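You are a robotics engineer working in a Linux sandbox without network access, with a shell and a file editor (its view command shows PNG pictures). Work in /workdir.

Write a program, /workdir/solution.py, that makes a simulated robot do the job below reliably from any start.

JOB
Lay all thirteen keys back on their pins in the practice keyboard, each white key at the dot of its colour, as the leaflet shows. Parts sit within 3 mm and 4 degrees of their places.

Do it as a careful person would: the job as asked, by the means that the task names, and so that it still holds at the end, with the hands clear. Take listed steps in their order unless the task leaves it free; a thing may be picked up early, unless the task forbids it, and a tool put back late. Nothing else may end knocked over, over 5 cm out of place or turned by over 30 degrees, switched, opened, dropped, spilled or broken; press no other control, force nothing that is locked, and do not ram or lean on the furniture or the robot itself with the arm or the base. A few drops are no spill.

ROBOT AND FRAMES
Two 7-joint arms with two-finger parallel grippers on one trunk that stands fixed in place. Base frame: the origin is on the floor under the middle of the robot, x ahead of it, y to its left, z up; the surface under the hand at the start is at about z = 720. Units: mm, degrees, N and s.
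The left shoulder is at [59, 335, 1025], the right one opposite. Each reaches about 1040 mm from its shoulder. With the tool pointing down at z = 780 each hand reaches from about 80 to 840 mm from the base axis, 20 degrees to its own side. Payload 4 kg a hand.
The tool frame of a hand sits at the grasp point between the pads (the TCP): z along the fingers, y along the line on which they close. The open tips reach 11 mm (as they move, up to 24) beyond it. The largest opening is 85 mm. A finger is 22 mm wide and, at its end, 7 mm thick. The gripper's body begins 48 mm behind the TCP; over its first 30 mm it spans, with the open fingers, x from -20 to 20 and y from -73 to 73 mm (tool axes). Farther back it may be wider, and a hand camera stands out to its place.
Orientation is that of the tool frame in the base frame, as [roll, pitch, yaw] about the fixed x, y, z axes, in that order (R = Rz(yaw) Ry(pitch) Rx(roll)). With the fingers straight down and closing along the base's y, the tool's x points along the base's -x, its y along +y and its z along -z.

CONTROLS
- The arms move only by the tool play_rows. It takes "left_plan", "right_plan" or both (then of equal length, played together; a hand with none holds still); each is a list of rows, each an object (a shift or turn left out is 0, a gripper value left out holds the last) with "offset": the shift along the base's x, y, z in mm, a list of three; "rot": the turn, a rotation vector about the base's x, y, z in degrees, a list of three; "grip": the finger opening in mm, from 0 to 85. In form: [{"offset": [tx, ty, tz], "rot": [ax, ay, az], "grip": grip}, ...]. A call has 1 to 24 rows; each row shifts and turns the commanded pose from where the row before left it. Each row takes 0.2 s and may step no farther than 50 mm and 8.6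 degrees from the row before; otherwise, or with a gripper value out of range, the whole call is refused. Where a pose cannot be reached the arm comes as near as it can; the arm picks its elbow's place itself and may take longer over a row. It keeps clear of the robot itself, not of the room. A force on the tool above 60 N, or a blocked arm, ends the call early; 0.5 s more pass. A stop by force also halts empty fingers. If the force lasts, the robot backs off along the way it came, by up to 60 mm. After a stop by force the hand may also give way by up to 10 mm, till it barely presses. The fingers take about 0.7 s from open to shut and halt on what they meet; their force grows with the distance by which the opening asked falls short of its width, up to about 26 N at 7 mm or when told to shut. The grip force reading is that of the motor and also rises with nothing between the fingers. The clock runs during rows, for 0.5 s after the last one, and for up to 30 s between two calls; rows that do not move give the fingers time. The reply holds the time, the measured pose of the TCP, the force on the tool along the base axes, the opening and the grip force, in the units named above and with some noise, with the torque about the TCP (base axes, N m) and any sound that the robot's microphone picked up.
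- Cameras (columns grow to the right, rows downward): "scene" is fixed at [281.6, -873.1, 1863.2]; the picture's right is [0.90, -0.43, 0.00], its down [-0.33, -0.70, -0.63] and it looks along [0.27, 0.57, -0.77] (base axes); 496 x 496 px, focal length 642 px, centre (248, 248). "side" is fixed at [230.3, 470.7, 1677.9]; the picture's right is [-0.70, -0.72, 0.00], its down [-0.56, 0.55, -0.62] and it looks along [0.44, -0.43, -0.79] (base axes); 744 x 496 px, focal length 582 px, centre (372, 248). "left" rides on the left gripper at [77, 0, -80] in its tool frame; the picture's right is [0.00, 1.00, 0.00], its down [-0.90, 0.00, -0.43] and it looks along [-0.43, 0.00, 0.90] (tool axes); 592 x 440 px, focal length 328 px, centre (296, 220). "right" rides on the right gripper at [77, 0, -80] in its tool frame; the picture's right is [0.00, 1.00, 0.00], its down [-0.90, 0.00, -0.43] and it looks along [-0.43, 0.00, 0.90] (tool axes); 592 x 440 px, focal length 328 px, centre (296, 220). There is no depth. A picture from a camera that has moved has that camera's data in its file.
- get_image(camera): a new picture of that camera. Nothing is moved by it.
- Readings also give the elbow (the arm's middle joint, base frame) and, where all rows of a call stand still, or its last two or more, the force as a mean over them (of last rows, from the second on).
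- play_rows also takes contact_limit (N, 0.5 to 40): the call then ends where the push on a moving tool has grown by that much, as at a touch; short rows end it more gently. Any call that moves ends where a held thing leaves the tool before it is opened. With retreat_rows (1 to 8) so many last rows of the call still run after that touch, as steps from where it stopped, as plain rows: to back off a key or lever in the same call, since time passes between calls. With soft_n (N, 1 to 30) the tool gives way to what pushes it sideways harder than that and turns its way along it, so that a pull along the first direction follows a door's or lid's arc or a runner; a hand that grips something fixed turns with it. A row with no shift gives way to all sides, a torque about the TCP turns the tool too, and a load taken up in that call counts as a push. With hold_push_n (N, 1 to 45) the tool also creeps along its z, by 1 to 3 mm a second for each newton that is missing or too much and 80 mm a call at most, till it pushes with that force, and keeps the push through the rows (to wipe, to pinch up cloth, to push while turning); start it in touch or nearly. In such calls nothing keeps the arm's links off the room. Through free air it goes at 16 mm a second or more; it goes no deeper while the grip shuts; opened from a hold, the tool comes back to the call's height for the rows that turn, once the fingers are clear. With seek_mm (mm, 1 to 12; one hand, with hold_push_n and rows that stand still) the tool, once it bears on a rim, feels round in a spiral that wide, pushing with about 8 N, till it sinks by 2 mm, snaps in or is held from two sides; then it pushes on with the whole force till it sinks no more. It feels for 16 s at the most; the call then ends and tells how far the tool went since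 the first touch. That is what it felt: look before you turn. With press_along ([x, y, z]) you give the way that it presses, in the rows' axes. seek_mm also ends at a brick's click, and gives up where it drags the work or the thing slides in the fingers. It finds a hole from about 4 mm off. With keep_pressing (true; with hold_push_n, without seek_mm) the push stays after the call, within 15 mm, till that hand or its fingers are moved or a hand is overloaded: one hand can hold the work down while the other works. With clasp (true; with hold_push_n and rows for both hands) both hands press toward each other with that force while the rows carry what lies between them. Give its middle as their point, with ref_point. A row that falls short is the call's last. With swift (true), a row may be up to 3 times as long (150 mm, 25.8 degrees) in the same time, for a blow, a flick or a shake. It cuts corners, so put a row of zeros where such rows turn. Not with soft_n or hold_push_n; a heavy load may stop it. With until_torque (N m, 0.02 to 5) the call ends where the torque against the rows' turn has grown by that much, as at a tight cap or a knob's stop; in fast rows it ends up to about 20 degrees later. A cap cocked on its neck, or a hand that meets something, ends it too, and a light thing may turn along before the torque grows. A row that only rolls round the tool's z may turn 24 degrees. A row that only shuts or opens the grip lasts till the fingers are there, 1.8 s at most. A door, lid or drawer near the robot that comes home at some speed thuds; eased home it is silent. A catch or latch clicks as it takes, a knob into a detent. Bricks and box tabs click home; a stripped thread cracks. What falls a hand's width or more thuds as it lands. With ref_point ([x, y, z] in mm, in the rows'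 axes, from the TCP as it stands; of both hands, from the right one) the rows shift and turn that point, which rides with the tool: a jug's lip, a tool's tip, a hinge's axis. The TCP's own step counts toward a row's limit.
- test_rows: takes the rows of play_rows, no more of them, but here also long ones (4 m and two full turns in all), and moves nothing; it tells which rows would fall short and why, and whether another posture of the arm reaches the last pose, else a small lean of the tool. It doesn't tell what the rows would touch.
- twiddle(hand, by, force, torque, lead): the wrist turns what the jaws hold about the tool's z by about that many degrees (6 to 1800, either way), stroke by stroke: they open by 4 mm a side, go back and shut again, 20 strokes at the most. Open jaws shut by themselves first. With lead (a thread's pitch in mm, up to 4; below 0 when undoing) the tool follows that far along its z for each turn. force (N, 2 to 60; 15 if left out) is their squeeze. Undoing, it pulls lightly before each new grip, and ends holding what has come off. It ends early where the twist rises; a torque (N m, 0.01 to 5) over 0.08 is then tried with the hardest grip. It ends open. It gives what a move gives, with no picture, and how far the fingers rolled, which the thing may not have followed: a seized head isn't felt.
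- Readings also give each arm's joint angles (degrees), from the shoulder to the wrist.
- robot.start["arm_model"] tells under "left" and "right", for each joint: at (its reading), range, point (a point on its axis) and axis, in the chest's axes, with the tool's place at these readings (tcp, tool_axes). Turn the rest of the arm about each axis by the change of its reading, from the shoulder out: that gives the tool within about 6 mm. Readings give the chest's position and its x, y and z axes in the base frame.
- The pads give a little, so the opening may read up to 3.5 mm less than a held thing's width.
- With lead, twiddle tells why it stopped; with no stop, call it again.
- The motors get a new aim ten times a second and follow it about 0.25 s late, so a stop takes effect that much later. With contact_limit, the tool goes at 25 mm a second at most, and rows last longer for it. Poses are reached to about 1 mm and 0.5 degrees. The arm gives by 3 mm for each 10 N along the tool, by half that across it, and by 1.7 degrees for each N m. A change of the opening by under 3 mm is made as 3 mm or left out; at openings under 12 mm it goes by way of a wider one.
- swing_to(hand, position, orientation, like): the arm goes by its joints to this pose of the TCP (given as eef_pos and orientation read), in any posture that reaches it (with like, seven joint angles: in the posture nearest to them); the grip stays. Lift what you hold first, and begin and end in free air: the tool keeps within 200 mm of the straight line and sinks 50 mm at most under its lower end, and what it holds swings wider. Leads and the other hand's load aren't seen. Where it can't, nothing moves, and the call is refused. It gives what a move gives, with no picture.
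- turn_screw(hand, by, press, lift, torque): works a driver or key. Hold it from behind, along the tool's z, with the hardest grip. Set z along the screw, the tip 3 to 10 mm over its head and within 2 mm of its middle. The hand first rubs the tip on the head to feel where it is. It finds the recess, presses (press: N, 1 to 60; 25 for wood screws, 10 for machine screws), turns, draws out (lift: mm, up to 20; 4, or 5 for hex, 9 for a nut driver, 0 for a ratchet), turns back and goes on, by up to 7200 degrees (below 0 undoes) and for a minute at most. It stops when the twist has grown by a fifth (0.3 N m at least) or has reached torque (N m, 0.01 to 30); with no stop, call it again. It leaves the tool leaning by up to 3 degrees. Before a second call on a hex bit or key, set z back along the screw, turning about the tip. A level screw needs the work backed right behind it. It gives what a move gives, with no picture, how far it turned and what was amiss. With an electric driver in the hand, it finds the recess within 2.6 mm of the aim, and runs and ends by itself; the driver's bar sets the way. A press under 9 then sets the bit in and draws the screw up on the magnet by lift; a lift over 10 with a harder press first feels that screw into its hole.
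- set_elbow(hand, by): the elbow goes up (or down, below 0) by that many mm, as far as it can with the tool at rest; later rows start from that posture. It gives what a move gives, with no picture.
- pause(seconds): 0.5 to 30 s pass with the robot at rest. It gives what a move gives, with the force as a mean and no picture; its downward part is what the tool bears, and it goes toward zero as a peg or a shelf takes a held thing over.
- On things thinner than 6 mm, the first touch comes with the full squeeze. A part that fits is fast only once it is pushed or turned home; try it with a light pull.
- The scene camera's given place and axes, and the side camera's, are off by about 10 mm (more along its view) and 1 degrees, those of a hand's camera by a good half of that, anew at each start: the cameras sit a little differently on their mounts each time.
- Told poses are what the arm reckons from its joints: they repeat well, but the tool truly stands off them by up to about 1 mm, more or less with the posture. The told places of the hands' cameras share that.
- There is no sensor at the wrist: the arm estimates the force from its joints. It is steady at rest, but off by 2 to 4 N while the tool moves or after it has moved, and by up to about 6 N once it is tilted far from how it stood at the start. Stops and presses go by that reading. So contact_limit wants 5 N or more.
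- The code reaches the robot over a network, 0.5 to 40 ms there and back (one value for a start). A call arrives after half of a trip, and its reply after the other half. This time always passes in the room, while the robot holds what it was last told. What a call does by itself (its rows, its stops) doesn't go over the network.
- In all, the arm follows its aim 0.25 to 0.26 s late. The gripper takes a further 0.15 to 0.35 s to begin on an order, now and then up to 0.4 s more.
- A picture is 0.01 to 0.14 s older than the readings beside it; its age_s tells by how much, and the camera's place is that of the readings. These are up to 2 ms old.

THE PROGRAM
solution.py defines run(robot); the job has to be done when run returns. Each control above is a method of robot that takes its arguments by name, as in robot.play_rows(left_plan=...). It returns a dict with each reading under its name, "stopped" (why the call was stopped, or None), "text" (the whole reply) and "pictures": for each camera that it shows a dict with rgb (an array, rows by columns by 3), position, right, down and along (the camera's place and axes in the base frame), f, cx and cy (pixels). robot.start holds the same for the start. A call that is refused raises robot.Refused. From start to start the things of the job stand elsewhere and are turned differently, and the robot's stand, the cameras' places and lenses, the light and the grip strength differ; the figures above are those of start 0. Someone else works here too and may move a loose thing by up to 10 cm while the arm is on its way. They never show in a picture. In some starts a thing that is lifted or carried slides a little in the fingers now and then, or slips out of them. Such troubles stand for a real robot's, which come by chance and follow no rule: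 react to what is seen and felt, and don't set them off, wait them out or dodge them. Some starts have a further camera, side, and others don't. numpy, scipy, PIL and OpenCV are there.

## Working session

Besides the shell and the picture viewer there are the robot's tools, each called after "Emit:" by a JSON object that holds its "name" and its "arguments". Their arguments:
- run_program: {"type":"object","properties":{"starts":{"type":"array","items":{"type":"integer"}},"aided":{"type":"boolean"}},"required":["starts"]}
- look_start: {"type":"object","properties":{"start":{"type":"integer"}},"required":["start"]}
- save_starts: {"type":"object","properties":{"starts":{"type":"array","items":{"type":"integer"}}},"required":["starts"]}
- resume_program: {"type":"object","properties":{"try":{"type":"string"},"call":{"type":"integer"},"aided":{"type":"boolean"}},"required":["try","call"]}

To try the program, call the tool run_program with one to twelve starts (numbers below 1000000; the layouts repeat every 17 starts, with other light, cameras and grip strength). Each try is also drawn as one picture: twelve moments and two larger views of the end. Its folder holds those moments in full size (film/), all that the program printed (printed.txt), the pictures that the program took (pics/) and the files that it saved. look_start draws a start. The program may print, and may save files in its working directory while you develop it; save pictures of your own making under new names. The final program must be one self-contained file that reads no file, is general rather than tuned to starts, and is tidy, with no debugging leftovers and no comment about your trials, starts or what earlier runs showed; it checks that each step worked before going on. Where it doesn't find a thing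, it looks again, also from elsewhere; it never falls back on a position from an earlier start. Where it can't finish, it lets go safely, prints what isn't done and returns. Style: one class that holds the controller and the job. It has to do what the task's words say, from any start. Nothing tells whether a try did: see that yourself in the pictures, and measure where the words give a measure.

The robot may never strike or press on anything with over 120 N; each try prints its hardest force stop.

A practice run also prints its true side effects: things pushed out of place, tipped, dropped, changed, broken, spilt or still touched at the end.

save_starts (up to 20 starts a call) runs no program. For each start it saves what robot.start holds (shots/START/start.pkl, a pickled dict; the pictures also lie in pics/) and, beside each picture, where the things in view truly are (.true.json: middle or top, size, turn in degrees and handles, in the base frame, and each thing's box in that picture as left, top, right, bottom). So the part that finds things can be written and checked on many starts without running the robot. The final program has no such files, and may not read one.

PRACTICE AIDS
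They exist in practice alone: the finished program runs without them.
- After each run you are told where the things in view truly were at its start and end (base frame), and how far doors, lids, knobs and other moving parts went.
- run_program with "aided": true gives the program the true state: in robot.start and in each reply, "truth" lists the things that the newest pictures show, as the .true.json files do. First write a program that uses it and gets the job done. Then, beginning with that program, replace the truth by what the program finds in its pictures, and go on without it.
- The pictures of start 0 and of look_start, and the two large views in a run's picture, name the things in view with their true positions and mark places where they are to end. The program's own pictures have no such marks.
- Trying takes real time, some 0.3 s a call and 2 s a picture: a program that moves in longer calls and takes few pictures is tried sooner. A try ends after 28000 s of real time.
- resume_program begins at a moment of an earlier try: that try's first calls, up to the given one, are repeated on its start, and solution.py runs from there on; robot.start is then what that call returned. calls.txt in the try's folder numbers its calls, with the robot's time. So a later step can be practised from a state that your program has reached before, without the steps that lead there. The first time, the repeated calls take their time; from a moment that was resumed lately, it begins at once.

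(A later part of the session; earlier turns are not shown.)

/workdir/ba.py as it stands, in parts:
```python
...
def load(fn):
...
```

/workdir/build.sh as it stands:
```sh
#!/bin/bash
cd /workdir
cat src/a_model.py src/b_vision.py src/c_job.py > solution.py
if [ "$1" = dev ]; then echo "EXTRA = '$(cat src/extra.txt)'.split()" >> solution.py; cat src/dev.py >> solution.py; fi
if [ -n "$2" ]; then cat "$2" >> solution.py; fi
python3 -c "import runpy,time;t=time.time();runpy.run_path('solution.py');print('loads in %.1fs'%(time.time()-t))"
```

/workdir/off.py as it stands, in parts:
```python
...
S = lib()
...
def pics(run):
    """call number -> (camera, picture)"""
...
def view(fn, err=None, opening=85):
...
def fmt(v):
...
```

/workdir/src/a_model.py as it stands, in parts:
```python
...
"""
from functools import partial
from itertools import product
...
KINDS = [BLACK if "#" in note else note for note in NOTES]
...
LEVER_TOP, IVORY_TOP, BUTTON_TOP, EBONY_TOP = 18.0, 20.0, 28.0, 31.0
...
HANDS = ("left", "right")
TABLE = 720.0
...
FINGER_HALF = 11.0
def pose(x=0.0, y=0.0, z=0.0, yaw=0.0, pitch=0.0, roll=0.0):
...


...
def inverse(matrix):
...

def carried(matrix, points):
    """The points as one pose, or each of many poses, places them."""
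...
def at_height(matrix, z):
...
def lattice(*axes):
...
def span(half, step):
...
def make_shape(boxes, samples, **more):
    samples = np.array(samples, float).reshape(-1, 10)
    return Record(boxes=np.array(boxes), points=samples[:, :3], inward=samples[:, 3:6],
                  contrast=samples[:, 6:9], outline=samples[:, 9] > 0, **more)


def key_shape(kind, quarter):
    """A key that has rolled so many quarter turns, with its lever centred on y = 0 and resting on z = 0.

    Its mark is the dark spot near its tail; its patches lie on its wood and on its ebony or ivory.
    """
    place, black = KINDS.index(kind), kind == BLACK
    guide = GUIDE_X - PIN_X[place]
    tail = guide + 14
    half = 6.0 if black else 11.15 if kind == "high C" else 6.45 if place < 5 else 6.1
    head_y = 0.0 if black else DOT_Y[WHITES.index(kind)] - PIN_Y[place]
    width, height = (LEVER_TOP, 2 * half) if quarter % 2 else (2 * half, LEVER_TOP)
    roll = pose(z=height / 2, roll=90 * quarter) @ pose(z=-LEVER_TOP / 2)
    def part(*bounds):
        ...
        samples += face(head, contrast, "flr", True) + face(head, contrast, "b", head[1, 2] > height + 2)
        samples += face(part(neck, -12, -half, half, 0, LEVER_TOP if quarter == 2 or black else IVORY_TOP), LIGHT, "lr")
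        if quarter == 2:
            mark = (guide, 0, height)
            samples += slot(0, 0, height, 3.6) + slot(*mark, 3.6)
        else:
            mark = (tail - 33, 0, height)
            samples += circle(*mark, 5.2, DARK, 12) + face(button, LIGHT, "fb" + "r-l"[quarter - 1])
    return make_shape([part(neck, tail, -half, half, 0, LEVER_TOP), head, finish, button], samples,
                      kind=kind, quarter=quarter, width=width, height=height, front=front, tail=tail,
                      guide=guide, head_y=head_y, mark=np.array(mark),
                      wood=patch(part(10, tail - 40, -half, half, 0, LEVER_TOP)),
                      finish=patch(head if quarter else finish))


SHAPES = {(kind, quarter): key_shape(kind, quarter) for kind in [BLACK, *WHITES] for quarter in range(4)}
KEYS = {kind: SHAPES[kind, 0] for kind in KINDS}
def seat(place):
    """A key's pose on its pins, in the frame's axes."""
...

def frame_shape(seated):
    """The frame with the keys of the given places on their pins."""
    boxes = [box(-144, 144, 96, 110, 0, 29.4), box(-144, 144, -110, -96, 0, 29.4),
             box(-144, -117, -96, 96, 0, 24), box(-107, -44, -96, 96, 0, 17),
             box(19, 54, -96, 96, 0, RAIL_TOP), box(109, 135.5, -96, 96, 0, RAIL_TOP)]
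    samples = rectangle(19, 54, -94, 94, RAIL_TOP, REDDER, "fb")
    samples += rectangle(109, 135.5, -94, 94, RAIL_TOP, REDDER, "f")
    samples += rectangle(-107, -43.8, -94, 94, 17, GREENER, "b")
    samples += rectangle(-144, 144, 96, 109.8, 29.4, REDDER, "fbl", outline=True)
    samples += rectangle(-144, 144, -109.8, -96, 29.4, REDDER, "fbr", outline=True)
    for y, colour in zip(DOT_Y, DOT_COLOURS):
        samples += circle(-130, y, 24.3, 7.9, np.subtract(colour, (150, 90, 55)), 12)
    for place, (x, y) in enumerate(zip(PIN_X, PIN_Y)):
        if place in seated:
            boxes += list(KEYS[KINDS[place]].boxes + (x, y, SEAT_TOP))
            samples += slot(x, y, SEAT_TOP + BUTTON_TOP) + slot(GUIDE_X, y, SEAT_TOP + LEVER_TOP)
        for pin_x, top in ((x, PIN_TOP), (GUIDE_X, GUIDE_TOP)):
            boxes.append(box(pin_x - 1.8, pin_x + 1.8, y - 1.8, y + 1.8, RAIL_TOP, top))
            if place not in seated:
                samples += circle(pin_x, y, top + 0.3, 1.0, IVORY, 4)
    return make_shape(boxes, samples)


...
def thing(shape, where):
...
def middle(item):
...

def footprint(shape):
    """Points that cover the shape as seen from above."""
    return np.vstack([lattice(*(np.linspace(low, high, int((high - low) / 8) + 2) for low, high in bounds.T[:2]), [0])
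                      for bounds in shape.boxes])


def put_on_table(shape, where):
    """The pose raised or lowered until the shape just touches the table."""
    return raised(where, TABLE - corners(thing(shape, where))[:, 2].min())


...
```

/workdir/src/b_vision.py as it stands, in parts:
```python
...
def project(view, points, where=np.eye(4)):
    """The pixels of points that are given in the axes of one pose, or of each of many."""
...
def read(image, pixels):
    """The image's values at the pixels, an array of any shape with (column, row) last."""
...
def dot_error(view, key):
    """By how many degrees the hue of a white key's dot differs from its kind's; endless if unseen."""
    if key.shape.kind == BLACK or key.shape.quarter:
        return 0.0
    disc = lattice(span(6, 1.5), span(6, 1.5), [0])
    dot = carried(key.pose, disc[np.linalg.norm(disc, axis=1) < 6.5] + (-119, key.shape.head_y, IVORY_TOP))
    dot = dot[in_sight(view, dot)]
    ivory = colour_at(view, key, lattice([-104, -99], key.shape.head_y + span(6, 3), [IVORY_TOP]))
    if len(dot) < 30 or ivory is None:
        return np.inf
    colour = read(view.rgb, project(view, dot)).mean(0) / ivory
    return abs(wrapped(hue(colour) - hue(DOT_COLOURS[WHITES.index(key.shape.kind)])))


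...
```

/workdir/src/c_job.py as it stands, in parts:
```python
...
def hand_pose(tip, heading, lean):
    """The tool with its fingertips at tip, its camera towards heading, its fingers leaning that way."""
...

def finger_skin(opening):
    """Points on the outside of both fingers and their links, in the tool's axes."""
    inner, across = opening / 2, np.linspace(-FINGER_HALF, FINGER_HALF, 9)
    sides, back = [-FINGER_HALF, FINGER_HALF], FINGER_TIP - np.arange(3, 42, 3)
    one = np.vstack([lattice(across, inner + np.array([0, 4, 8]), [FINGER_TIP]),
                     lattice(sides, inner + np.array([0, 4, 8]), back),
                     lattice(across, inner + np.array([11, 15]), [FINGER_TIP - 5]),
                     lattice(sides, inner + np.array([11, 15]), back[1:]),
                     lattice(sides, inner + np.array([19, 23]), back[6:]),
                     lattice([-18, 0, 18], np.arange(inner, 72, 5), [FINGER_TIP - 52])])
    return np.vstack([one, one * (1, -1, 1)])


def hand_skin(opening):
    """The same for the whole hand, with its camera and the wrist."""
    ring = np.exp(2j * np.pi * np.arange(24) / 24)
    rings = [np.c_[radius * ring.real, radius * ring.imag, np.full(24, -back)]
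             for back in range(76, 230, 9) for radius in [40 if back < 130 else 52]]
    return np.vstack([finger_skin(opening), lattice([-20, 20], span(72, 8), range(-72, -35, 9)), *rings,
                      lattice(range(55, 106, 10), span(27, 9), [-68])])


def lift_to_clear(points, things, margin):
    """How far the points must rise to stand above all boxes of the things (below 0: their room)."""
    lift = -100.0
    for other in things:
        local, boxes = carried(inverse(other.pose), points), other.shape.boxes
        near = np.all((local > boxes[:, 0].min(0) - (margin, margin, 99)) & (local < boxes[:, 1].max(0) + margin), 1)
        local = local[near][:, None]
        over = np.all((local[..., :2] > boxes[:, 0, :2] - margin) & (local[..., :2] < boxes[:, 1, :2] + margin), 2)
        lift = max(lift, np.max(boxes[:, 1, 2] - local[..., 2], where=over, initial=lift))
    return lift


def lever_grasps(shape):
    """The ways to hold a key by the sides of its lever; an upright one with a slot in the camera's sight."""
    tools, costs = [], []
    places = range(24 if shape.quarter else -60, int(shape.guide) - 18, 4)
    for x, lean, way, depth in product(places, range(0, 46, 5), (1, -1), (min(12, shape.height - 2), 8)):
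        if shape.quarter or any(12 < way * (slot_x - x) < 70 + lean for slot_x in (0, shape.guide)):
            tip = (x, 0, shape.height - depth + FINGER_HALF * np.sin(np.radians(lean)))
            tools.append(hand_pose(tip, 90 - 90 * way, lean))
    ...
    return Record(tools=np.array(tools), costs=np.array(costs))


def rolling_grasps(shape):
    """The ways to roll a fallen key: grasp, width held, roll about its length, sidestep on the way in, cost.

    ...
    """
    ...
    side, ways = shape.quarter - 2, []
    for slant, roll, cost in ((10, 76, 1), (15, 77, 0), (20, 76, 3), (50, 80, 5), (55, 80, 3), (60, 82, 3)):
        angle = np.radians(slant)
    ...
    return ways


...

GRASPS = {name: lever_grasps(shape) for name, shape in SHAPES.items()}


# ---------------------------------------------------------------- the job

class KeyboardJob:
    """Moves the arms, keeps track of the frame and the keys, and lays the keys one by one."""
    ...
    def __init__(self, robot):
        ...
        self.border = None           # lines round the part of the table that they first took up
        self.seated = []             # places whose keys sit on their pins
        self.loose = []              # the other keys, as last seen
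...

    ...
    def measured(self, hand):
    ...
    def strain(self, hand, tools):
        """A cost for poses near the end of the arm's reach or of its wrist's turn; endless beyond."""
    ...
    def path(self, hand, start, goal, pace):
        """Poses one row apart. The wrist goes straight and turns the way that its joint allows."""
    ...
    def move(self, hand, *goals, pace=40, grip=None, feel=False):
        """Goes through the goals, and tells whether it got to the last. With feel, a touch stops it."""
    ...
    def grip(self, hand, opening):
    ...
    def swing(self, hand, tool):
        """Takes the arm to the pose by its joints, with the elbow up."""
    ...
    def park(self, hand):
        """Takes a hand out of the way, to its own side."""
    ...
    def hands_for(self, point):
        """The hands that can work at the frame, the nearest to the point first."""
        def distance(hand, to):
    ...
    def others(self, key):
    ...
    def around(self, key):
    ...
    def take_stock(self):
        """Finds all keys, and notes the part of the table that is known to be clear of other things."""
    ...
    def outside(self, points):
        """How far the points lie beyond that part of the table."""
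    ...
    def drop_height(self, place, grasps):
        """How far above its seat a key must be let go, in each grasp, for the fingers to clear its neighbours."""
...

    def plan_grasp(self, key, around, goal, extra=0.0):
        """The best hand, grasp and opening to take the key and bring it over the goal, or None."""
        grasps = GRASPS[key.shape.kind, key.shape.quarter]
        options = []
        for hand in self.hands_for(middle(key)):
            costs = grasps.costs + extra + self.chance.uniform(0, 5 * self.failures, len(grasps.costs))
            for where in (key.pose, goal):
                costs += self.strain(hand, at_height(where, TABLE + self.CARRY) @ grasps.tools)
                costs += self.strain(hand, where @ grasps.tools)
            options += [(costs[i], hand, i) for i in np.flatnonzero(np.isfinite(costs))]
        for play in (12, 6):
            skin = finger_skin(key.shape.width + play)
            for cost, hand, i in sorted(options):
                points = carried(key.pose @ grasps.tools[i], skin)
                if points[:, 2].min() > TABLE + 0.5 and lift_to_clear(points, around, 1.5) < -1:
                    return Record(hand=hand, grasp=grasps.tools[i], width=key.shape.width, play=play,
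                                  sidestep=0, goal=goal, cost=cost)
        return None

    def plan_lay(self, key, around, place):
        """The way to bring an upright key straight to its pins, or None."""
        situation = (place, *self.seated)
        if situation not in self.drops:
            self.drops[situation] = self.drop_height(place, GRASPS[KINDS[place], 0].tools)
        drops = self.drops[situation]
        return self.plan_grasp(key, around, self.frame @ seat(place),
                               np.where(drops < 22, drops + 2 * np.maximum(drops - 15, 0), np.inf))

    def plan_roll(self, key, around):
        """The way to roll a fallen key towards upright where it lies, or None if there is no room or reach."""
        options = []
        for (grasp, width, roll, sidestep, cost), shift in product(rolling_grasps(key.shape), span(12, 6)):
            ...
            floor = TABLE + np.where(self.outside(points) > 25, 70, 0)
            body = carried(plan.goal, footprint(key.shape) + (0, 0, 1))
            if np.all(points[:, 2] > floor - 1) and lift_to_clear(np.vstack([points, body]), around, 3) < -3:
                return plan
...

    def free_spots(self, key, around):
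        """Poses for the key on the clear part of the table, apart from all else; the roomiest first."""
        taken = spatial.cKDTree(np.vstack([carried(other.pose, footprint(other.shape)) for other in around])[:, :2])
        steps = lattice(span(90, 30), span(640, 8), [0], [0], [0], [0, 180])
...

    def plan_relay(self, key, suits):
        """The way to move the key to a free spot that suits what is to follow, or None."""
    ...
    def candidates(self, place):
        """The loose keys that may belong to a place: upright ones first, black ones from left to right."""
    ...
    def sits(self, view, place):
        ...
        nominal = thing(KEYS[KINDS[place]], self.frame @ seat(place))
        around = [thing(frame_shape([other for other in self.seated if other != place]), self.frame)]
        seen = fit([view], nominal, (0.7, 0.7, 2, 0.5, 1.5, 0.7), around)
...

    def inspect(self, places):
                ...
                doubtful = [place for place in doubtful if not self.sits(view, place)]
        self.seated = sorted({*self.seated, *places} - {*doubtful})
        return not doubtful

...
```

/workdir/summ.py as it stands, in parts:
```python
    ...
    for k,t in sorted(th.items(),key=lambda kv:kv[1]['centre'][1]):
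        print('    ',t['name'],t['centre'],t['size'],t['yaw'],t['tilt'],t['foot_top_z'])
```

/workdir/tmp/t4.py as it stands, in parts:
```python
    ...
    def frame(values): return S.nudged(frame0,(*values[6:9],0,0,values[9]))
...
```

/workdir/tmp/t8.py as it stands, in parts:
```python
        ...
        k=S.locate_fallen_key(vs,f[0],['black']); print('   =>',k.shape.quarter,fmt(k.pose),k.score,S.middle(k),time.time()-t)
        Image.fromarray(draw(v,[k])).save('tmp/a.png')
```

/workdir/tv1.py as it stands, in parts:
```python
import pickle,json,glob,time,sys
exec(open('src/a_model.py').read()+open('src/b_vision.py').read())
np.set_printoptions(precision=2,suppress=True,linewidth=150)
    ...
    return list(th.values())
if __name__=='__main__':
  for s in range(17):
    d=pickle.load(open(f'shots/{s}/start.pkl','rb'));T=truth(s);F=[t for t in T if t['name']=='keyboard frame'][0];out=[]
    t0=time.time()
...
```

```bash
cd /workdir && cat > lay17.py <<'E'
from off import *
import sys,time
def layout(s):
    lists=[[t for t in json.load(open(f))['things']] for f in glob.glob(f'/workdir/shots/{s}/pics/*.true.json')]
    lists.sort(key=lambda l:-len(l)); idn=lambda t:(t['name'],tuple(t['centre']))
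    m=list(lists[0])
    for l in lists[1:]:
        for i,t in enumerate(l):
            ids=[idn(x) for x in m]
            if idn(t) not in ids:
                m.insert(ids.index(idn(l[i-1]))+1 if i else 0,t)
    fr=[t for t in m if t['name']=='keyboard frame'][0]
    W=[t for t in m if t['name']=='white key']; B=[t for t in m if t['name']=='black key']
    keys=[]
    for kind,t in list(zip(S.WHITES,W))+[('black',t) for t in B]:
        sh=S.KEYS[kind]; k=S.thing(sh,S.pose(*t['centre'][:2],720,t['yaw']+90)); 
        k.pose=k.pose@S.pose(*-(S.middle(S.thing(sh,np.eye(4)))*(1,1,0))); k.merit=1; keys.append(k)
    return S.pose(*fr['centre'][:2],720,fr['yaw']+90),keys,[t for t in m if 'key' not in t['name']]
def job(s):
    r=types.SimpleNamespace(start=pickle.load(open(f'/workdir/shots/{s}/start.pkl','rb')))
    J=S.KeyboardJob(r); J.frame,J.loose,J.foreign=layout(s); J.survey=lambda:None; J.take_stock(); return J
if __name__=='__main__':
  for s in map(int,sys.argv[1:]):
    J=job(s); t=time.time()
    out=[]
    for f in J.foreign:
        c=S.carried(S.pose(*f['centre'],f['yaw']),S.lattice(*[np.linspace(-a/2,a/2,7) for a in f['size'][:2]],[0]))
        out.append('%s %.0f h%.0f pk%.0f'%(f['name'].split()[-1],J.outside(c).min(),f['foot_top_z'][1]-720,min(np.linalg.norm(c[:,:2]-(400,y),axis=1).min() for y in (440,-440))))
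    print('layout',s,len(J.loose),fmt(J.frame),J.hands_for(J.frame[:3,3]),'|',', '.join(out))
    line=[]; fall=[]
    for place in range(13):
        if not J.candidates(place): J.seated.append(place); continue
        key=J.candidates(place)[0]
        r=''
        for q in (1,3):
            sh=S.SHAPES[key.shape.kind,q]; f=S.thing(sh,S.put_on_table(sh,key.pose@S.pose(y=4*(q-2))))
            J.loose=J.others(key)+[f]
            p=J.plan_roll(f,J.around(f))
            r+= 'r' if p else 'M' if J.plan_relay(f,J.plan_roll) else 'X'
            J.loose=J.others(f)+[key]
        fall.append(r)
        p=J.plan_lay(key,J.around(key),place); tag=''
        if p is None:
            pl=lambda k,a:J.plan_lay(k,a,place)
            p=J.plan_relay(key,pl); tag='RELAY'
            if p: key.pose=p.goal; p=pl(key,J.around(key))
        line.append('%s%s'%(tag,'NONE' if p is None else '%s%.0f/%d'%(p.hand[0],p.cost,p.play)))
        J.loose=J.others(key); J.seated.append(place)
    print('    ',' '.join(line)); print('    ',' '.join(fall),'%.0fs'%(time.time()-t),flush=True)
E
(python3 lay17.py 0 1 2 3 4 5 6 7 8 > tmp/p1.txt 2>&1 & python3 lay17.py 9 10 11 12 13 14 15 16 > tmp/p2.txt 2>&1; wait); cat tmp/p1.txt tmp/p2.txt
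```

```text
layout 0 13 <653.0 -43.0 720.0|0.0 0.0 -6.0> ['right', 'left'] | 
     l3/12 l14/12 r16/12 l15/12 l24/6 r16/12 l14/12 l17/12 r19/12 r16/12 r14/12 l17/12 r16/12
     MM MM Xr Mr XM MM MM rr XM Mr rM rr rr 20s
layout 1 13 <713.0 -106.0 720.0|0.0 0.0 3.0> ['right', 'left'] | 
     l3/12 l15/12 r17/12 l16/12 r19/12 r16/12 r16/12 l19/12 r14/12 r16/12 r14/12 r17/12 r16/12
     MX MX MM rM MM MM MM rr MX rM rM rr rr 16s
layout 2 13 <490.0 522.0 720.0|0.0 0.0 42.0> ['left'] | 
     l3/12 l14/12 l16/12 l14/12 l16/12 l17/12 l14/12 l16/12 l14/12 l16/12 l14/12 l16/12 l16/12
     rr MM MM Mr MM MM rM rr XM rr MM rr rM 51s
layout 3 13 <667.0 -135.0 720.0|0.0 0.0 -1.0> ['right', 'left'] | 
     l4/12 l20/12 r16/12 l16/12 r18/12 r17/12 r16/12 l18/12 r16/12 r16/12 r14/12 r17/12 r16/12
     MM MM rr Mr MM MM MM rr MX rM rM rr rr 18s
layout 4 13 <492.0 -462.0 720.0|0.0 0.0 -47.0> ['right'] | 
     r4/12 r18/12 r16/12 r21/12 r16/12 r16/12 r14/12 r16/12 r14/12 r16/12 r14/12 r16/12 r16/12
     XX XX Mr XM XM MM MM MM MM rM rM Mr rr 22s
layout 5 13 <563.0 -434.0 720.0|0.0 0.0 -41.0> ['right'] | 
     r5/12 r17/12 r16/12 r16/12 r19/12 r16/12 r14/12 r16/12 r14/12 r16/12 r14/12 r16/12 r16/12
     XX XX Mr MM XM MM MM MM MX rr rM MM rr 29s
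layout 6 13 <666.0 -51.0 720.0|0.0 0.0 -1.0> ['right', 'left'] | 
     l3/12 l14/12 r16/12 l14/12 l17/12 r16/12 l21/12 l17/12 r14/12 r16/12 r14/12 l18/12 r16/12
     Mr MM MM XM rM MM MX rr XM MM MM rr MM 32s
layout 7 13 <703.0 1.0 720.0|0.0 0.0 178.0> ['left', 'right'] | 
     l11/12 r18/12 r20/12 r18/12 l23/12 r31/12 l19/6 l20/12 l18/12 r28/12 l19/12 l21/12 r24/12
     MM MX rM XM Mr MM rX MM rr rM MM rr rr 24s
layout 8 13 <543.0 -471.0 720.0|0.0 0.0 -41.0> ['right'] | 
     r5/12 r19/12 r16/12 r15/12 r17/12 r16/12 r14/12 r16/12 r15/12 r16/12 r14/12 r16/12 r16/12
     XX XX rr MM MM MM MM MM XM rM rM MM rr 23s
layout 9 13 <676.0 -83.0 720.0|0.0 0.0 6.0> ['right', 'left'] | 
     l3/12 l14/12 r16/12 l15/12 RELAYl17/12 r16/12 l16/12 l18/12 r14/12 r16/12 r14/12 r18/12 r16/12
     Mr MM MM XM XM MM MM rr MM rM rM rr rr 28s
layout 10 13 <693.0 35.0 720.0|0.0 0.0 2.0> ['left', 'right'] | 
     l3/12 l14/12 r18/12 l14/12 l17/12 r17/12 l14/12 l17/12 r15/12 r17/12 r15/12 l17/12 r17/12
     rr MM MM Mr MM MM rM rr MM MM MM rr MM 10s
layout 11 13 <689.0 -102.0 720.0|0.0 0.0 -6.0> ['right', 'left'] | dinghy 87 h16 pk220
     l3/12 l16/12 r17/12 l16/12 RELAYl18/12 r17/12 r18/12 l18/12 r15/12 r16/12 r14/12 l19/12 r16/12
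     Mr XM MM MM XM MM MX MM MM rM rM rr rr 22s
layout 12 13 <692.0 -121.0 720.0|0.0 0.0 -2.0> ['right', 'left'] | ballast 159 h30 pk225, cabin 255 h36 pk279
     l4/12 l15/12 r16/12 l16/12 RELAYl18/12 r16/12 r14/12 l18/12 r16/12 r16/12 r14/12 r18/12 r16/12
     XX MM rM MM XM MM rM Mr MM MM rM rr rr 17s
layout 13 13 <686.0 -16.0 720.0|0.0 0.0 4.0> ['right', 'left'] | dinghy 46 h16 pk187
     l3/12 l14/12 r17/12 l14/12 l27/12 r17/12 l14/12 l17/12 r14/12 r16/12 r14/12 l18/12 r16/12
     XX MM XM Mr XM MX rM rr MM MM MM rr rr 15s
layout 14 13 <682.0 -98.0 720.0|0.0 0.0 3.0> ['right', 'left'] | 
     l3/12 l14/12 r16/12 l16/12 r16/12 r16/12 r15/12 l18/12 r14/12 r16/12 r14/12 r18/12 r16/12
     Mr MM MM XM XM MM MM rr MM rr rM rr rr 21s
layout 15 13 <511.0 -417.0 720.0|0.0 0.0 -38.0> ['right'] | 
     r5/12 RELAYNONE r16/12 r14/12 r19/12 r16/12 r14/12 r16/12 r14/12 r16/12 r14/12 r16/12 r16/12
     XX XX XX XX XX XX MM MM Mr rM rM MM rr 21s
layout 16 13 <699.0 36.0 720.0|0.0 0.0 8.0> ['left', 'right'] | dinghy 119 h16 pk168
     l3/12 l14/12 r18/12 l14/12 l16/12 r17/12 l14/12 l17/12 r28/12 r17/12 r15/12 l18/12 r17/12
     rr MM XX Xr MM MX rM rr XM MM rM rr rr 20s
```

```bash
cd /workdir && cat > tmp/x1.py <<'E'

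def run(robot):
    J = KeyboardJob(robot)
    for h in HANDS: J.park(h)
    print(robot.start['arm_model']['left'], J.arms['left'].wrist)
    J.move('right', hand_pose((450, -200, 960), 0, 0), grip=26)
    cam = np.eye(4); cam[:3, :3] = np.array([[-1, 0, 0], [0, 0, -1], [0, -1, 0]]).T; cam[:3, 3] = (470, 120, 1100)
    tool = cam @ inverse(J.arms['left'].mount)
    print(J.swing('left', tool), J.reading['left_joint angles'])
    for heading in (0, -90):
        J.move('right', hand_pose((450, -200, 960), heading, 0), grip=26)
        robot.get_image(camera='left'); print(J.measured('right').round(3).tolist())
E
./build.sh final tmp/x1.py
```

```text
loads in 1.3s
```

Emit:
{"name": "run_program", "arguments": {"starts": [0], "aided": true}}

```text
start 0: the program ran to its end; ended at 25 s after 10 calls; force stops 0; side effects: none; picture: runs/009_start0/film.png
truly, at the start (base frame, mm): keyboard frame middle [653.0, -43.0, 750.0], turned -96.0 degrees; white key middle [755.0, 334.0, 734.0], turned -92.0 degrees; black key middle [721.0, 146.0, 735.0], turned -94.0 degrees; white key middle [675.0, -375.0, 734.0], turned -94.0 degrees; black key middle [743.0, -276.0, 735.0], turned -95.0 degrees; white key middle [664.0, 99.0, 734.0], turned -96.0 degrees; white key middle [665.0, -467.0, 734.0], turned -104.0 degrees; black key middle [769.0, 470.0, 735.0], turned -122.0 degrees; white key middle [697.0, 256.0, 734.0], turned -94.0 degrees; black key middle [706.0, 298.0, 735.0], turned -95.0 degrees; white key middle [723.0, -224.0, 734.0], turned -96.0 degrees; black key middle [672.0, -409.0, 735.0], turned -95.0 degrees; white key middle [646.0, 200.0, 734.0], turned -90.0 degrees; white key middle [679.0, -315.0, 734.0], turned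 -92.0 degrees
truly, at the end (base frame, mm): keyboard frame middle [653.0, -43.0, 750.0], turned -96.0 degrees; white key middle [755.0, 334.0, 734.0], turned -92.0 degrees; black key middle [721.0, 146.0, 735.0], turned -94.0 degrees; white key middle [675.0, -375.0, 734.0], turned -94.0 degrees; black key middle [743.0, -276.0, 735.0], turned -95.0 degrees; white key middle [664.0, 99.0, 734.0], turned -96.0 degrees; white key middle [665.0, -467.0, 734.0], turned -104.0 degrees; black key middle [769.0, 470.0, 735.0], turned -122.0 degrees; white key middle [697.0, 256.0, 734.0], turned -94.0 degrees; black key middle [706.0, 298.0, 735.0], turned -95.0 degrees; white key middle [723.0, -224.0, 734.0], turned -96.0 degrees; black key middle [672.0, -409.0, 735.0], turned -95.0 degrees; white key middle [646.0, 200.0, 734.0], turned -90.0 degrees; white key middle [679.0, -315.0, 734.0], turned -92.0 degrees; steel ballast middle [611.0, 635.0, 735.0], turned -95.0 degrees
{'at': [-9.54, 32.71, -43.22, 87.15, 23.19, 69.46, 142.43], 'range': [[-175.0, 175.0], [-126.0, 126.0], [-175.0, 175.0], [2.0, 145.0], [-175.0, 175.0], [-117.0, 117.0], [-175.0, 175.0]], 'point': [[60.0, 330.0, -128.4], [59.1, 335.3, 0.0], [170.2, 360.4, 177.0], [279.4, 374.1, 356.4], [431.6, 250.4, 285.5], [510.3, 190.0, 248.3], [510.0, 189.8, 80.8]], 'axis': [[0.0, 0.0, -1.0], [-0.1657, 0.9862, 0.0], [0.5329, 0.0896, 0.8414], [0.4475, 0.8142, -0.37], [0.7438, -0.5685, -0.3514], [0.6068, 0.7948, -0.0014], [-0.0013, -0.0008, -1.0]], 'slides': [False, False, False, False, False, False, False], 'tcp': [509.8, 189.6, -61.2], 'tool_axes': [[-1.0, -0.0036, 0.0013], [-0.0036, 1.0, -0.0008], [-0.0013, -0.0008, -1.0]]} 309.50066235793423
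False [-19.8, 2.4, -1.3, 113.6, -0.4, 54.1, 3.7]
[[1.0, -0.002, 0.0, 449.8], [-0.002, -1.0, 0.002, -199.9], [0.0, -0.002, -1.0, 983.9], [0.0, 0.0, 0.0, 1.0]]
[[0.002, -1.0, -0.0, 450.2], [-1.0, -0.002, 0.003, -200.1], [-0.003, 0.0, -1.0, 983.6], [0.0, 0.0, 0.0, 1.0]]
```

```bash
cd /workdir && cat > tmp/x1.py <<'E'

def run(robot):
    J = KeyboardJob(robot)
    for h in HANDS: J.park(h)
    tool = hand_pose((690, -60, 900), 15, 80)
    print(J.swing('right', tool @ pose(yaw=-90)))
    J.grip('right', 26)
    print(J.move('left', hand_pose((530, 0, 1085), -75, 25)))
    for turn in (-90, 0):
        J.swing('right', tool @ pose(yaw=turn))
        robot.get_image(camera='left'); print(J.measured('right').round(4).tolist())
E
./build.sh final tmp/x1.py
```

```text
loads in 1.1s
```

Emit:
{"name": "run_program", "arguments": {"starts": [0], "aided": true}}

```text
start 0: the program ran to its end; ended at 37 s after 11 calls; force stops 0; side effects: none; picture: runs/010_start0/film.png
truly, at the start (base frame, mm): keyboard frame middle [653.0, -43.0, 750.0], turned -96.0 degrees; white key middle [755.0, 334.0, 734.0], turned -92.0 degrees; black key middle [721.0, 146.0, 735.0], turned -94.0 degrees; white key middle [675.0, -375.0, 734.0], turned -94.0 degrees; black key middle [743.0, -276.0, 735.0], turned -95.0 degrees; white key middle [664.0, 99.0, 734.0], turned -96.0 degrees; white key middle [665.0, -467.0, 734.0], turned -104.0 degrees; black key middle [769.0, 470.0, 735.0], turned -122.0 degrees; white key middle [697.0, 256.0, 734.0], turned -94.0 degrees; black key middle [706.0, 298.0, 735.0], turned -95.0 degrees; white key middle [723.0, -224.0, 734.0], turned -96.0 degrees; black key middle [672.0, -409.0, 735.0], turned -95.0 degrees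; white key middle [646.0, 200.0, 734.0], turned -90.0 degrees; white key middle [679.0, -315.0, 734.0], turned -92.0 degrees
truly, at the end (base frame, mm): keyboard frame middle [653.0, -43.0, 750.0], turned -96.0 degrees; white key middle [755.0, 334.0, 734.0], turned -92.0 degrees; black key middle [721.0, 146.0, 735.0], turned -94.0 degrees; white key middle [675.0, -375.0, 734.0], turned -94.0 degrees; black key middle [743.0, -276.0, 735.0], turned -95.0 degrees; white key middle [664.0, 99.0, 734.0], turned -96.0 degrees; white key middle [665.0, -467.0, 734.0], turned -104.0 degrees; black key middle [769.0, 470.0, 735.0], turned -122.0 degrees; white key middle [697.0, 256.0, 734.0], turned -94.0 degrees; black key middle [706.0, 298.0, 735.0], turned -95.0 degrees; white key middle [723.0, -224.0, 734.0], turned -96.0 degrees; black key middle [672.0, -409.0, 735.0], turned -95.0 degrees; white key middle [646.0, 200.0, 734.0], turned -90.0 degrees; white key middle [679.0, -315.0, 734.0], turned -92.0 degrees; keyboard leaflet middle [997.0, 22.0, 853.0], turned -81.0 degrees
True
True
[[-0.2588, 0.1656, 0.9516, 667.8], [0.9659, 0.0462, 0.2547, -66.2], [-0.0017, 0.9851, -0.1719, 904.0], [0.0, 0.0, 0.0, 1.0]]
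[[0.1639, 0.2606, 0.9514, 667.9], [0.0458, -0.9654, 0.2566, -65.8], [0.9854, 0.0015, -0.1702, 904.3], [0.0, 0.0, 0.0, 1.0]]
```

```bash
cd /workdir && cat > tmp/t9.py <<'E'
import sys; sys.path.insert(0,'/workdir')
from off import *
P=list(pics('010').values()); errL=[-0.96,5.32,2.32,0.38,-0.54,0.35]
T=[np.array(eval(l)) for l in open('runs/010_start0/printed.txt') if l.startswith('[[')]
ims=[]
for f,t,ax in zip(P,T,(0,1)):
    v=view(f,errL); zs=np.arange(-330,40,1/3); us=np.arange(130,-90,-1/3) if ax==0 else np.arange(90,-90,-1/3)
    g=S.lattice(us,zs); pts=np.zeros((len(g),3)); pts[:,ax]=g[:,0]; pts[:,2]=g[:,1]
    im=S.read(v.raw,S.project(v,pts.reshape(len(us),len(zs),3),t)).astype(float)
    im=(255*(im/255)**0.6).astype(np.uint8).copy()
    for z in range(-320,40,20):
        c=int((z+330)*3); cv2.line(im,(c,0),(c,im.shape[0]),(0,90,255),1) if z%40==0 else None; cv2.putText(im,str(z),(c-12,12),0,0.4,(0,0,255))
    for u in range(-80,130,20):
        r=int((us[0]-u)*3); cv2.line(im,(0,r),(im.shape[1],r),(0,90,255),1); cv2.putText(im,str(u),(2,r-2),0,0.4,(0,0,255))
    ims.append(im)
Image.fromarray(np.vstack(ims)).save('tmp/a.png')
E
python3 tmp/t9.py
```

```text
(no output)
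```

View /workdir/tmp/a.png

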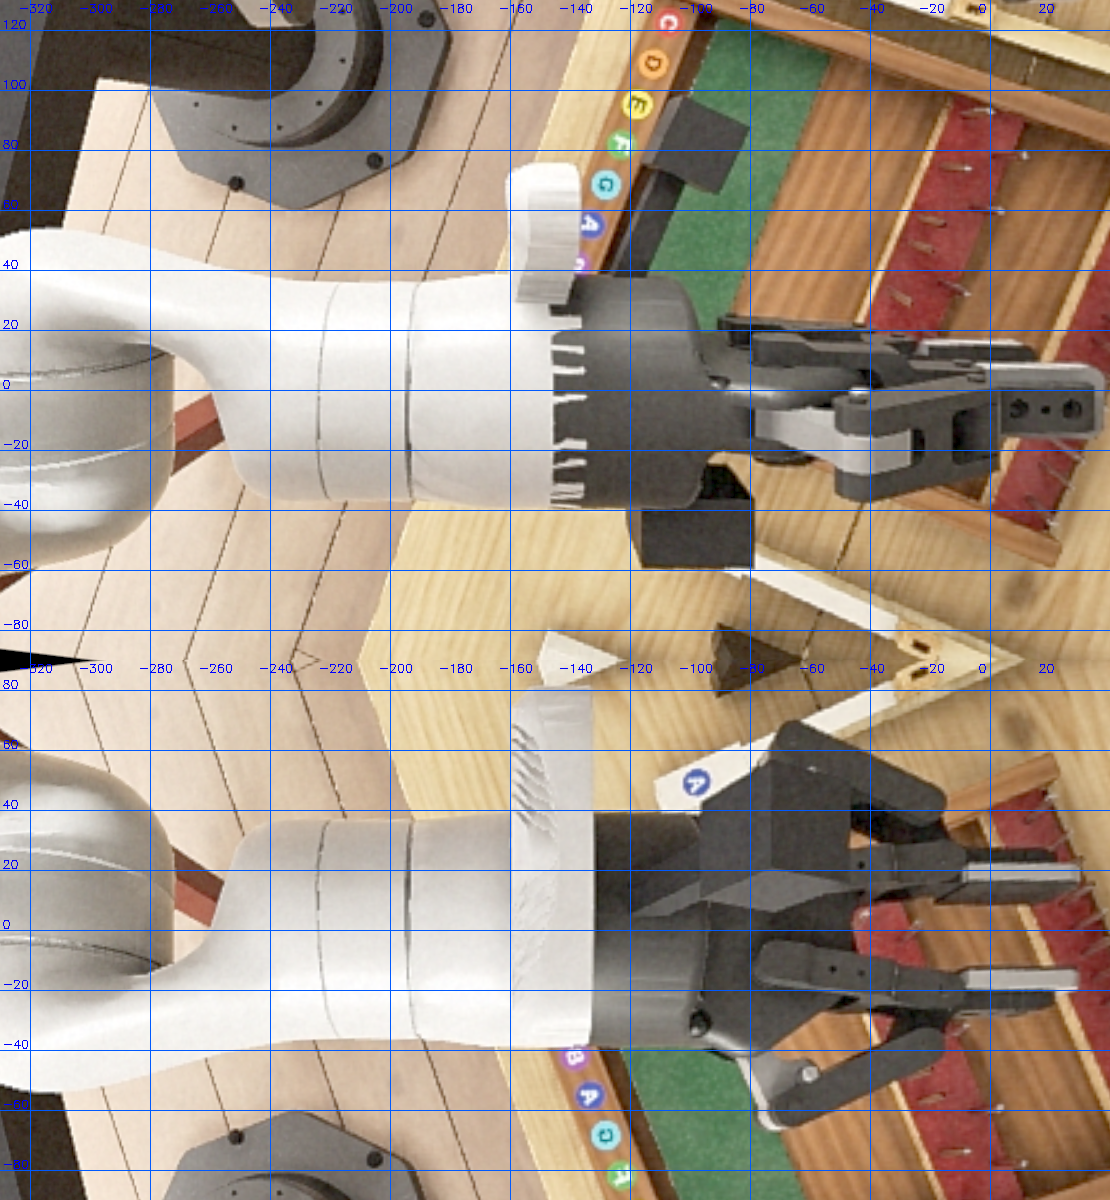

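```bash
cd /workdir && python3 - <<'E'
s=open('src/a_model.py').read()
s=s.replace("from functools import partial","from functools import cache, partial")
s=s.replace('''    return make_shape([part(neck, tail, -half, half, 0, LEVER_TOP), head, finish, button], samples,
                      kind=kind, quarter=quarter, width=width, height=height, front=front, tail=tail,
                      guide=guide, head_y=head_y, mark=np.array(mark),''','''    lever = part(neck, tail, -half, half, 0, LEVER_TOP)
    grips = [lever, head]
    if quarter % 2:
        grips = [part(10, tail, -half, half, 0, LEVER_TOP), head, part(neck, -11, -half, half, 0, IVORY_TOP)]
    return make_shape([lever, head, finish, button], samples, grips=grips,
                      kind=kind, quarter=quarter, width=width, height=height, front=front, tail=tail,
                      guide=guide, head_y=head_y, mark=np.array(mark),''')
s=s.replace("    Its mark is the dark spot near its tail; its patches lie on its wood and on its ebony or ivory.",
"    Its mark is the dark spot near its tail, its grips are the parts with parallel sides, and wood and\n    finish are points on its bare lever and on its ebony or ivory.")
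open('src/a_model.py','w').write(s)

s=open('src/c_job.py').read()
a=s.index("def hand_skin("); b=s.index("def lift_to_clear(")
s=s[:a]+'''def hand_skin(opening):
    """The same for the whole hand, with its camera and the wrist."""
    ring = np.exp(2j * np.pi * np.arange(24) / 24)
    rings = [np.c_[radius * ring.real, radius * ring.imag, np.full(24, -back)]
             for back in range(96, 330, 9) for radius in [38 if back < 255 else 57]]
    return np.vstack([finger_skin(opening), lattice([-20, 20], span(60, 6), range(-96, -20, 6)), *rings,
                      lattice(range(65, 91, 5), span(24, 6), [-80]), lattice([72], span(48, 8), [-135])])


'''+s[b:]
a=s.index("def lever_grasps("); b=s.index("def rolling_grasps(")
s=s[:a]+'''@cache
def side_grasps(kind, quarter):
    """The ways to hold a key by its sides. Those that keep a slot in the camera's sight serve to lay it."""
    shape, grasps = SHAPES[kind, quarter], []
    for (x0, y0, z0), (x1, y1, z1) in shape.grips:
        places = np.arange(x0 + 15, min(x1 - 13, shape.guide - 18), 4)
        for x, lean, way, depth in product(places, range(0, 46, 5), (1, -1), (min(12, z1 - z0 - 2), 8)):
            tip = (x, (y0 + y1) / 2, z1 - depth + FINGER_HALF * np.sin(np.radians(lean)))
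            cost = 0.08 * abs(x - 15) + 0.1 * abs(lean - 15) + 1.6 * (12 - depth) + 2 * (way < 0)
            sighted = x > -62 and any(12 < way * (slot_x - x) < 70 + lean for slot_x in (0, shape.guide))
            grasps.append((hand_pose(tip, 90 - 90 * way, lean), y1 - y0, cost + 3 * (not sighted), sighted))
    return Record(**dict(zip(("tools", "widths", "costs", "sighted"), map(np.array, zip(*grasps)))))


'''+s[b:]
s=s.replace("GRASPS = {name: lever_grasps(shape) for name, shape in SHAPES.items()}\n\n\n","")
s=s.replace("((10, 76, 1), (15, 77, 0), (20, 76, 3), (50, 80, 5), (55, 80, 3), (60, 82, 3))","((15, 78, 0), (10, 72, 2), (15, 72, 3), (20, 72, 6), (48, 78, 6), (55, 82, 4))")
a=s.index("    def plan_grasp("); b=s.index("    def plan_roll(")
s=s[:a]+'''    def plan_grasp(self, key, around, goal, extra=0.0):
        """The best hand, grasp and opening to take the key and bring it over the goal, or None."""
        grasps = side_grasps(key.shape.kind, key.shape.quarter)
        options = []
        for hand in HANDS:
            costs = grasps.costs + extra + self.chance.uniform(0, 5 * self.failures, len(grasps.costs))
            costs += 40 * (hand not in self.hands_for(middle(key)))
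            for where in (key.pose, goal):
                costs += self.strain(hand, at_height(where, TABLE + self.CARRY) @ grasps.tools)
                costs += self.strain(hand, where @ grasps.tools)
            options += [(costs[i], hand, i) for i in np.flatnonzero(np.isfinite(costs))]
        near = [other for other in around if gap_between(key, other) < 40]
        for play in (12, 6):
            for cost, hand, i in sorted(options):
                points = carried(key.pose @ grasps.tools[i], finger_skin(grasps.widths[i] + play))
                if points[:, 2].min() > TABLE + 0.5 and lift_to_clear(points, near, 1.5) < -1:
                    return Record(hand=hand, grasp=grasps.tools[i], width=grasps.widths[i], play=play,
                                  sidestep=0, goal=goal, cost=cost)
        return None

    def plan_lay(self, key, around, place):
        """The way to bring an upright key straight to its pins, or None."""
        situation = (place, *self.seated)
        if situation not in self.drops:
            grasps = side_grasps(KINDS[place], 0)
            self.drops[situation] = np.where(grasps.sighted, self.drop_height(place, grasps.tools), np.inf)
        drops = self.drops[situation]
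        return self.plan_grasp(key, around, self.frame @ seat(place),
                               np.where(drops < 22, drops + 2 * np.maximum(drops - 15, 0), np.inf))

'''+s[b:]
s=s.replace("def finger_skin(opening):","@cache\ndef finger_skin(opening):").replace("def hand_skin(opening):","@cache\ndef hand_skin(opening):")
s=s.replace("lift_to_clear(np.vstack([points, body]), around, 3) < -3","lift_to_clear(np.vstack([points, body]), around, 2) < -2")
open('src/c_job.py','w').write(s)
s=open('src/a_model.py').read()
s=s.replace('''def put_on_table(''','''def gap_between(first, second):
    """About how far apart two things are as seen from above."""
    return spatial.distance.cdist(*(carried(item.pose, item.shape.footprint)[:, :2] for item in (first, second))).min()


def put_on_table(''')
a=s.index("def footprint(shape):"); b=s.index("def gap_between(")
s=s[:a]+s[b:]
s=s.replace('''    samples = np.array(samples, float).reshape(-1, 10)
    return Record(boxes=np.array(boxes), points''','''    samples = np.array(samples, float).reshape(-1, 10)
    footprint = np.vstack([lattice(*(np.linspace(low, high, int((high - low) / 8) + 2) for low, high in bounds.T[:2]), [0])
                           for bounds in boxes])
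    return Record(boxes=np.array(boxes), footprint=footprint, points''')
s=s.replace("def frame_shape(seated):","@cache\ndef frame_shape(seated):")
open('src/a_model.py','w').write(s)
s=open('src/c_job.py').read()
s=s.replace("footprint(key.shape)","key.shape.footprint").replace("footprint(other.shape)","other.shape.footprint")
s=s.replace("self.seated = []             #","self.seated = ()             #")
s=s.replace("frame_shape([other for other in self.seated if other != place])","frame_shape(tuple(other for other in self.seated if other != place))")
s=s.replace("self.seated = sorted({*self.seated, *places} - {*doubtful})","self.seated = tuple(sorted({*self.seated, *places} - {*doubtful}))")
open('src/c_job.py','w').write(s)
s=open('lay17.py').read()
s=s.replace("J.seated.append(place)","J.seated+=(place,)")
open('lay17.py','w').write(s)
E
(python3 lay17.py 0 1 2 3 4 5 6 7 8 > tmp/p1.txt 2>&1 & python3 lay17.py 9 10 11 12 13 14 15 16 > tmp/p2.txt 2>&1; wait); cat tmp/p1.txt tmp/p2.txt | cut -c1-130
```

```text
layout 0 13 <653.0 -43.0 720.0|0.0 0.0 -6.0> ['right', 'left'] | 
     l3/12 l14/12 r16/12 l14/12 l24/6 r16/12 l14/12 l17/12 r20/12 r16/12 r14/12 l17/12 r16/12
     MM MM Mr Mr XM MM MM rr XM Mr rr rr rr 31s
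layout 1 13 <713.0 -106.0 720.0|0.0 0.0 3.0> ['right', 'left'] | 
     l3/12 l15/12 r17/12 l16/12 r19/12 r16/12 r16/12 l19/12 r14/12 r16/12 r14/12 r17/12 r16/12
     MX MM MM rr MM MM MM rr MX rr rr rr rr 21s
layout 2 13 <490.0 522.0 720.0|0.0 0.0 42.0> ['left'] | 
     l3/12 l14/12 l16/12 l14/12 l16/12 l17/12 l14/12 l16/12 l14/12 l16/12 l14/12 l16/12 l16/12
     rr MM MM rr Mr MM rM rr XM rr MM rr rM 68s
layout 3 13 <667.0 -135.0 720.0|0.0 0.0 -1.0> ['right', 'left'] | 
     l4/12 l20/12 r16/12 l15/12 r18/12 r17/12 r16/12 l18/12 r15/12 r16/12 r14/12 r17/12 r16/12
     Mr MM rr Mr MM MM MM rr MX rM rr rr rr 26s
layout 4 13 <492.0 -462.0 720.0|0.0 0.0 -47.0> ['right'] | 
     r4/12 r18/12 r16/12 r21/12 r16/12 r16/12 r14/12 r16/12 r14/12 r16/12 r14/12 r16/12 r16/12
     XX XX Mr XM MM MM Mr MM MM rM rr rr rr 19s
layout 5 13 <563.0 -434.0 720.0|0.0 0.0 -41.0> ['right'] | 
     r5/12 r17/12 r16/12 r15/12 r19/12 r16/12 r14/12 r16/12 r14/12 r16/12 r14/12 r16/12 r16/12
     XX XX Mr MM Xr MM MM MM MX rr rr MM rr 37s
layout 6 13 <666.0 -51.0 720.0|0.0 0.0 -1.0> ['right', 'left'] | 
     l3/12 l14/12 r16/12 l15/12 l17/12 r16/12 l21/12 l17/12 r14/12 r16/12 r14/12 l18/12 r16/12
     Mr MM MM XM rM MM MX rr MM rM rM rr MM 27s
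layout 7 13 <703.0 1.0 720.0|0.0 0.0 178.0> ['left', 'right'] | 
     l11/12 r18/12 r20/12 r18/12 l23/12 r31/12 l19/6 l20/12 l18/12 r28/12 l19/12 l21/12 r24/12
     MM MM rM XM MM MM rX MM rr rM MM rr rr 28s
layout 8 13 <543.0 -471.0 720.0|0.0 0.0 -41.0> ['right'] | 
     r5/12 r19/12 r16/12 r15/12 r17/12 r16/12 r14/12 r16/12 r15/12 r16/12 r14/12 r16/12 r16/12
     XX XX rr MM MM MM rM MM XM rM rr Mr rr 25s
layout 9 13 <676.0 -83.0 720.0|0.0 0.0 6.0> ['right', 'left'] | 
     l3/12 l14/12 r16/12 l15/12 RELAYl17/12 r16/12 l15/12 l18/12 r14/12 r16/12 r14/12 r18/12 r16/12
     Mr MM MM Xr MM MM MM rr MM rM rr rr rr 25s
layout 10 13 <693.0 35.0 720.0|0.0 0.0 2.0> ['left', 'right'] | 
     l3/12 l14/12 r18/12 l14/12 l17/12 r17/12 l14/12 l17/12 r15/12 r17/12 r15/12 l17/12 r17/12
     rr MM rr Mr MM MM rM rr MM MM MM rr MM 16s
layout 11 13 <689.0 -102.0 720.0|0.0 0.0 -6.0> ['right', 'left'] | dinghy 87 h16 pk220
     l3/12 l16/12 r17/12 l15/12 RELAYl18/12 r17/12 r18/12 l18/12 r15/12 r16/12 r14/12 l19/12 r16/12
     Mr XM rM MM XM MM MX MM MM rM rr rM rr 28s
layout 12 13 <692.0 -121.0 720.0|0.0 0.0 -2.0> ['right', 'left'] | ballast 159 h30 pk225, cabin 255 h36 pk279
     l4/12 l15/12 r16/12 l16/12 RELAYl18/12 r16/12 r15/12 l18/12 r16/12 r16/12 r14/12 r18/12 r16/12
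     XX MM rM MM XM MM rM Mr MM rM rr rM rr 22s
layout 13 13 <686.0 -16.0 720.0|0.0 0.0 4.0> ['right', 'left'] | dinghy 46 h16 pk187
     l3/12 l14/12 r17/12 l14/12 l27/12 r17/12 l15/12 l17/12 r14/12 r16/12 r14/12 l18/12 r16/12
     MM MM MM Mr MM MM rM rr MM rM rr rr rr 14s
layout 14 13 <682.0 -98.0 720.0|0.0 0.0 3.0> ['right', 'left'] | 
     l3/12 l14/12 r16/12 l15/12 r16/12 r16/12 r15/12 l18/12 r14/12 r16/12 r14/12 r18/12 r16/12
     Mr MM MM Xr MM MM MM rr MM rr rr rr rr 19s
layout 15 13 <511.0 -417.0 720.0|0.0 0.0 -38.0> ['right'] | 
     r5/12 l64/12 r16/12 r14/12 r19/12 r16/12 r14/12 r16/12 r14/12 r16/12 r14/12 r16/12 r16/12
     XX XX XX XX XM MM MM MM Mr rM rr MM rr 19s
layout 16 13 <699.0 36.0 720.0|0.0 0.0 8.0> ['left', 'right'] | dinghy 119 h16 pk168
     l3/12 l14/12 r18/12 l14/12 l16/12 r17/12 l14/12 l17/12 r29/12 r17/12 r15/12 l18/12 r17/12
     rr MM XX Xr MM MX rM rr XM MM rM rr rr 26s
```

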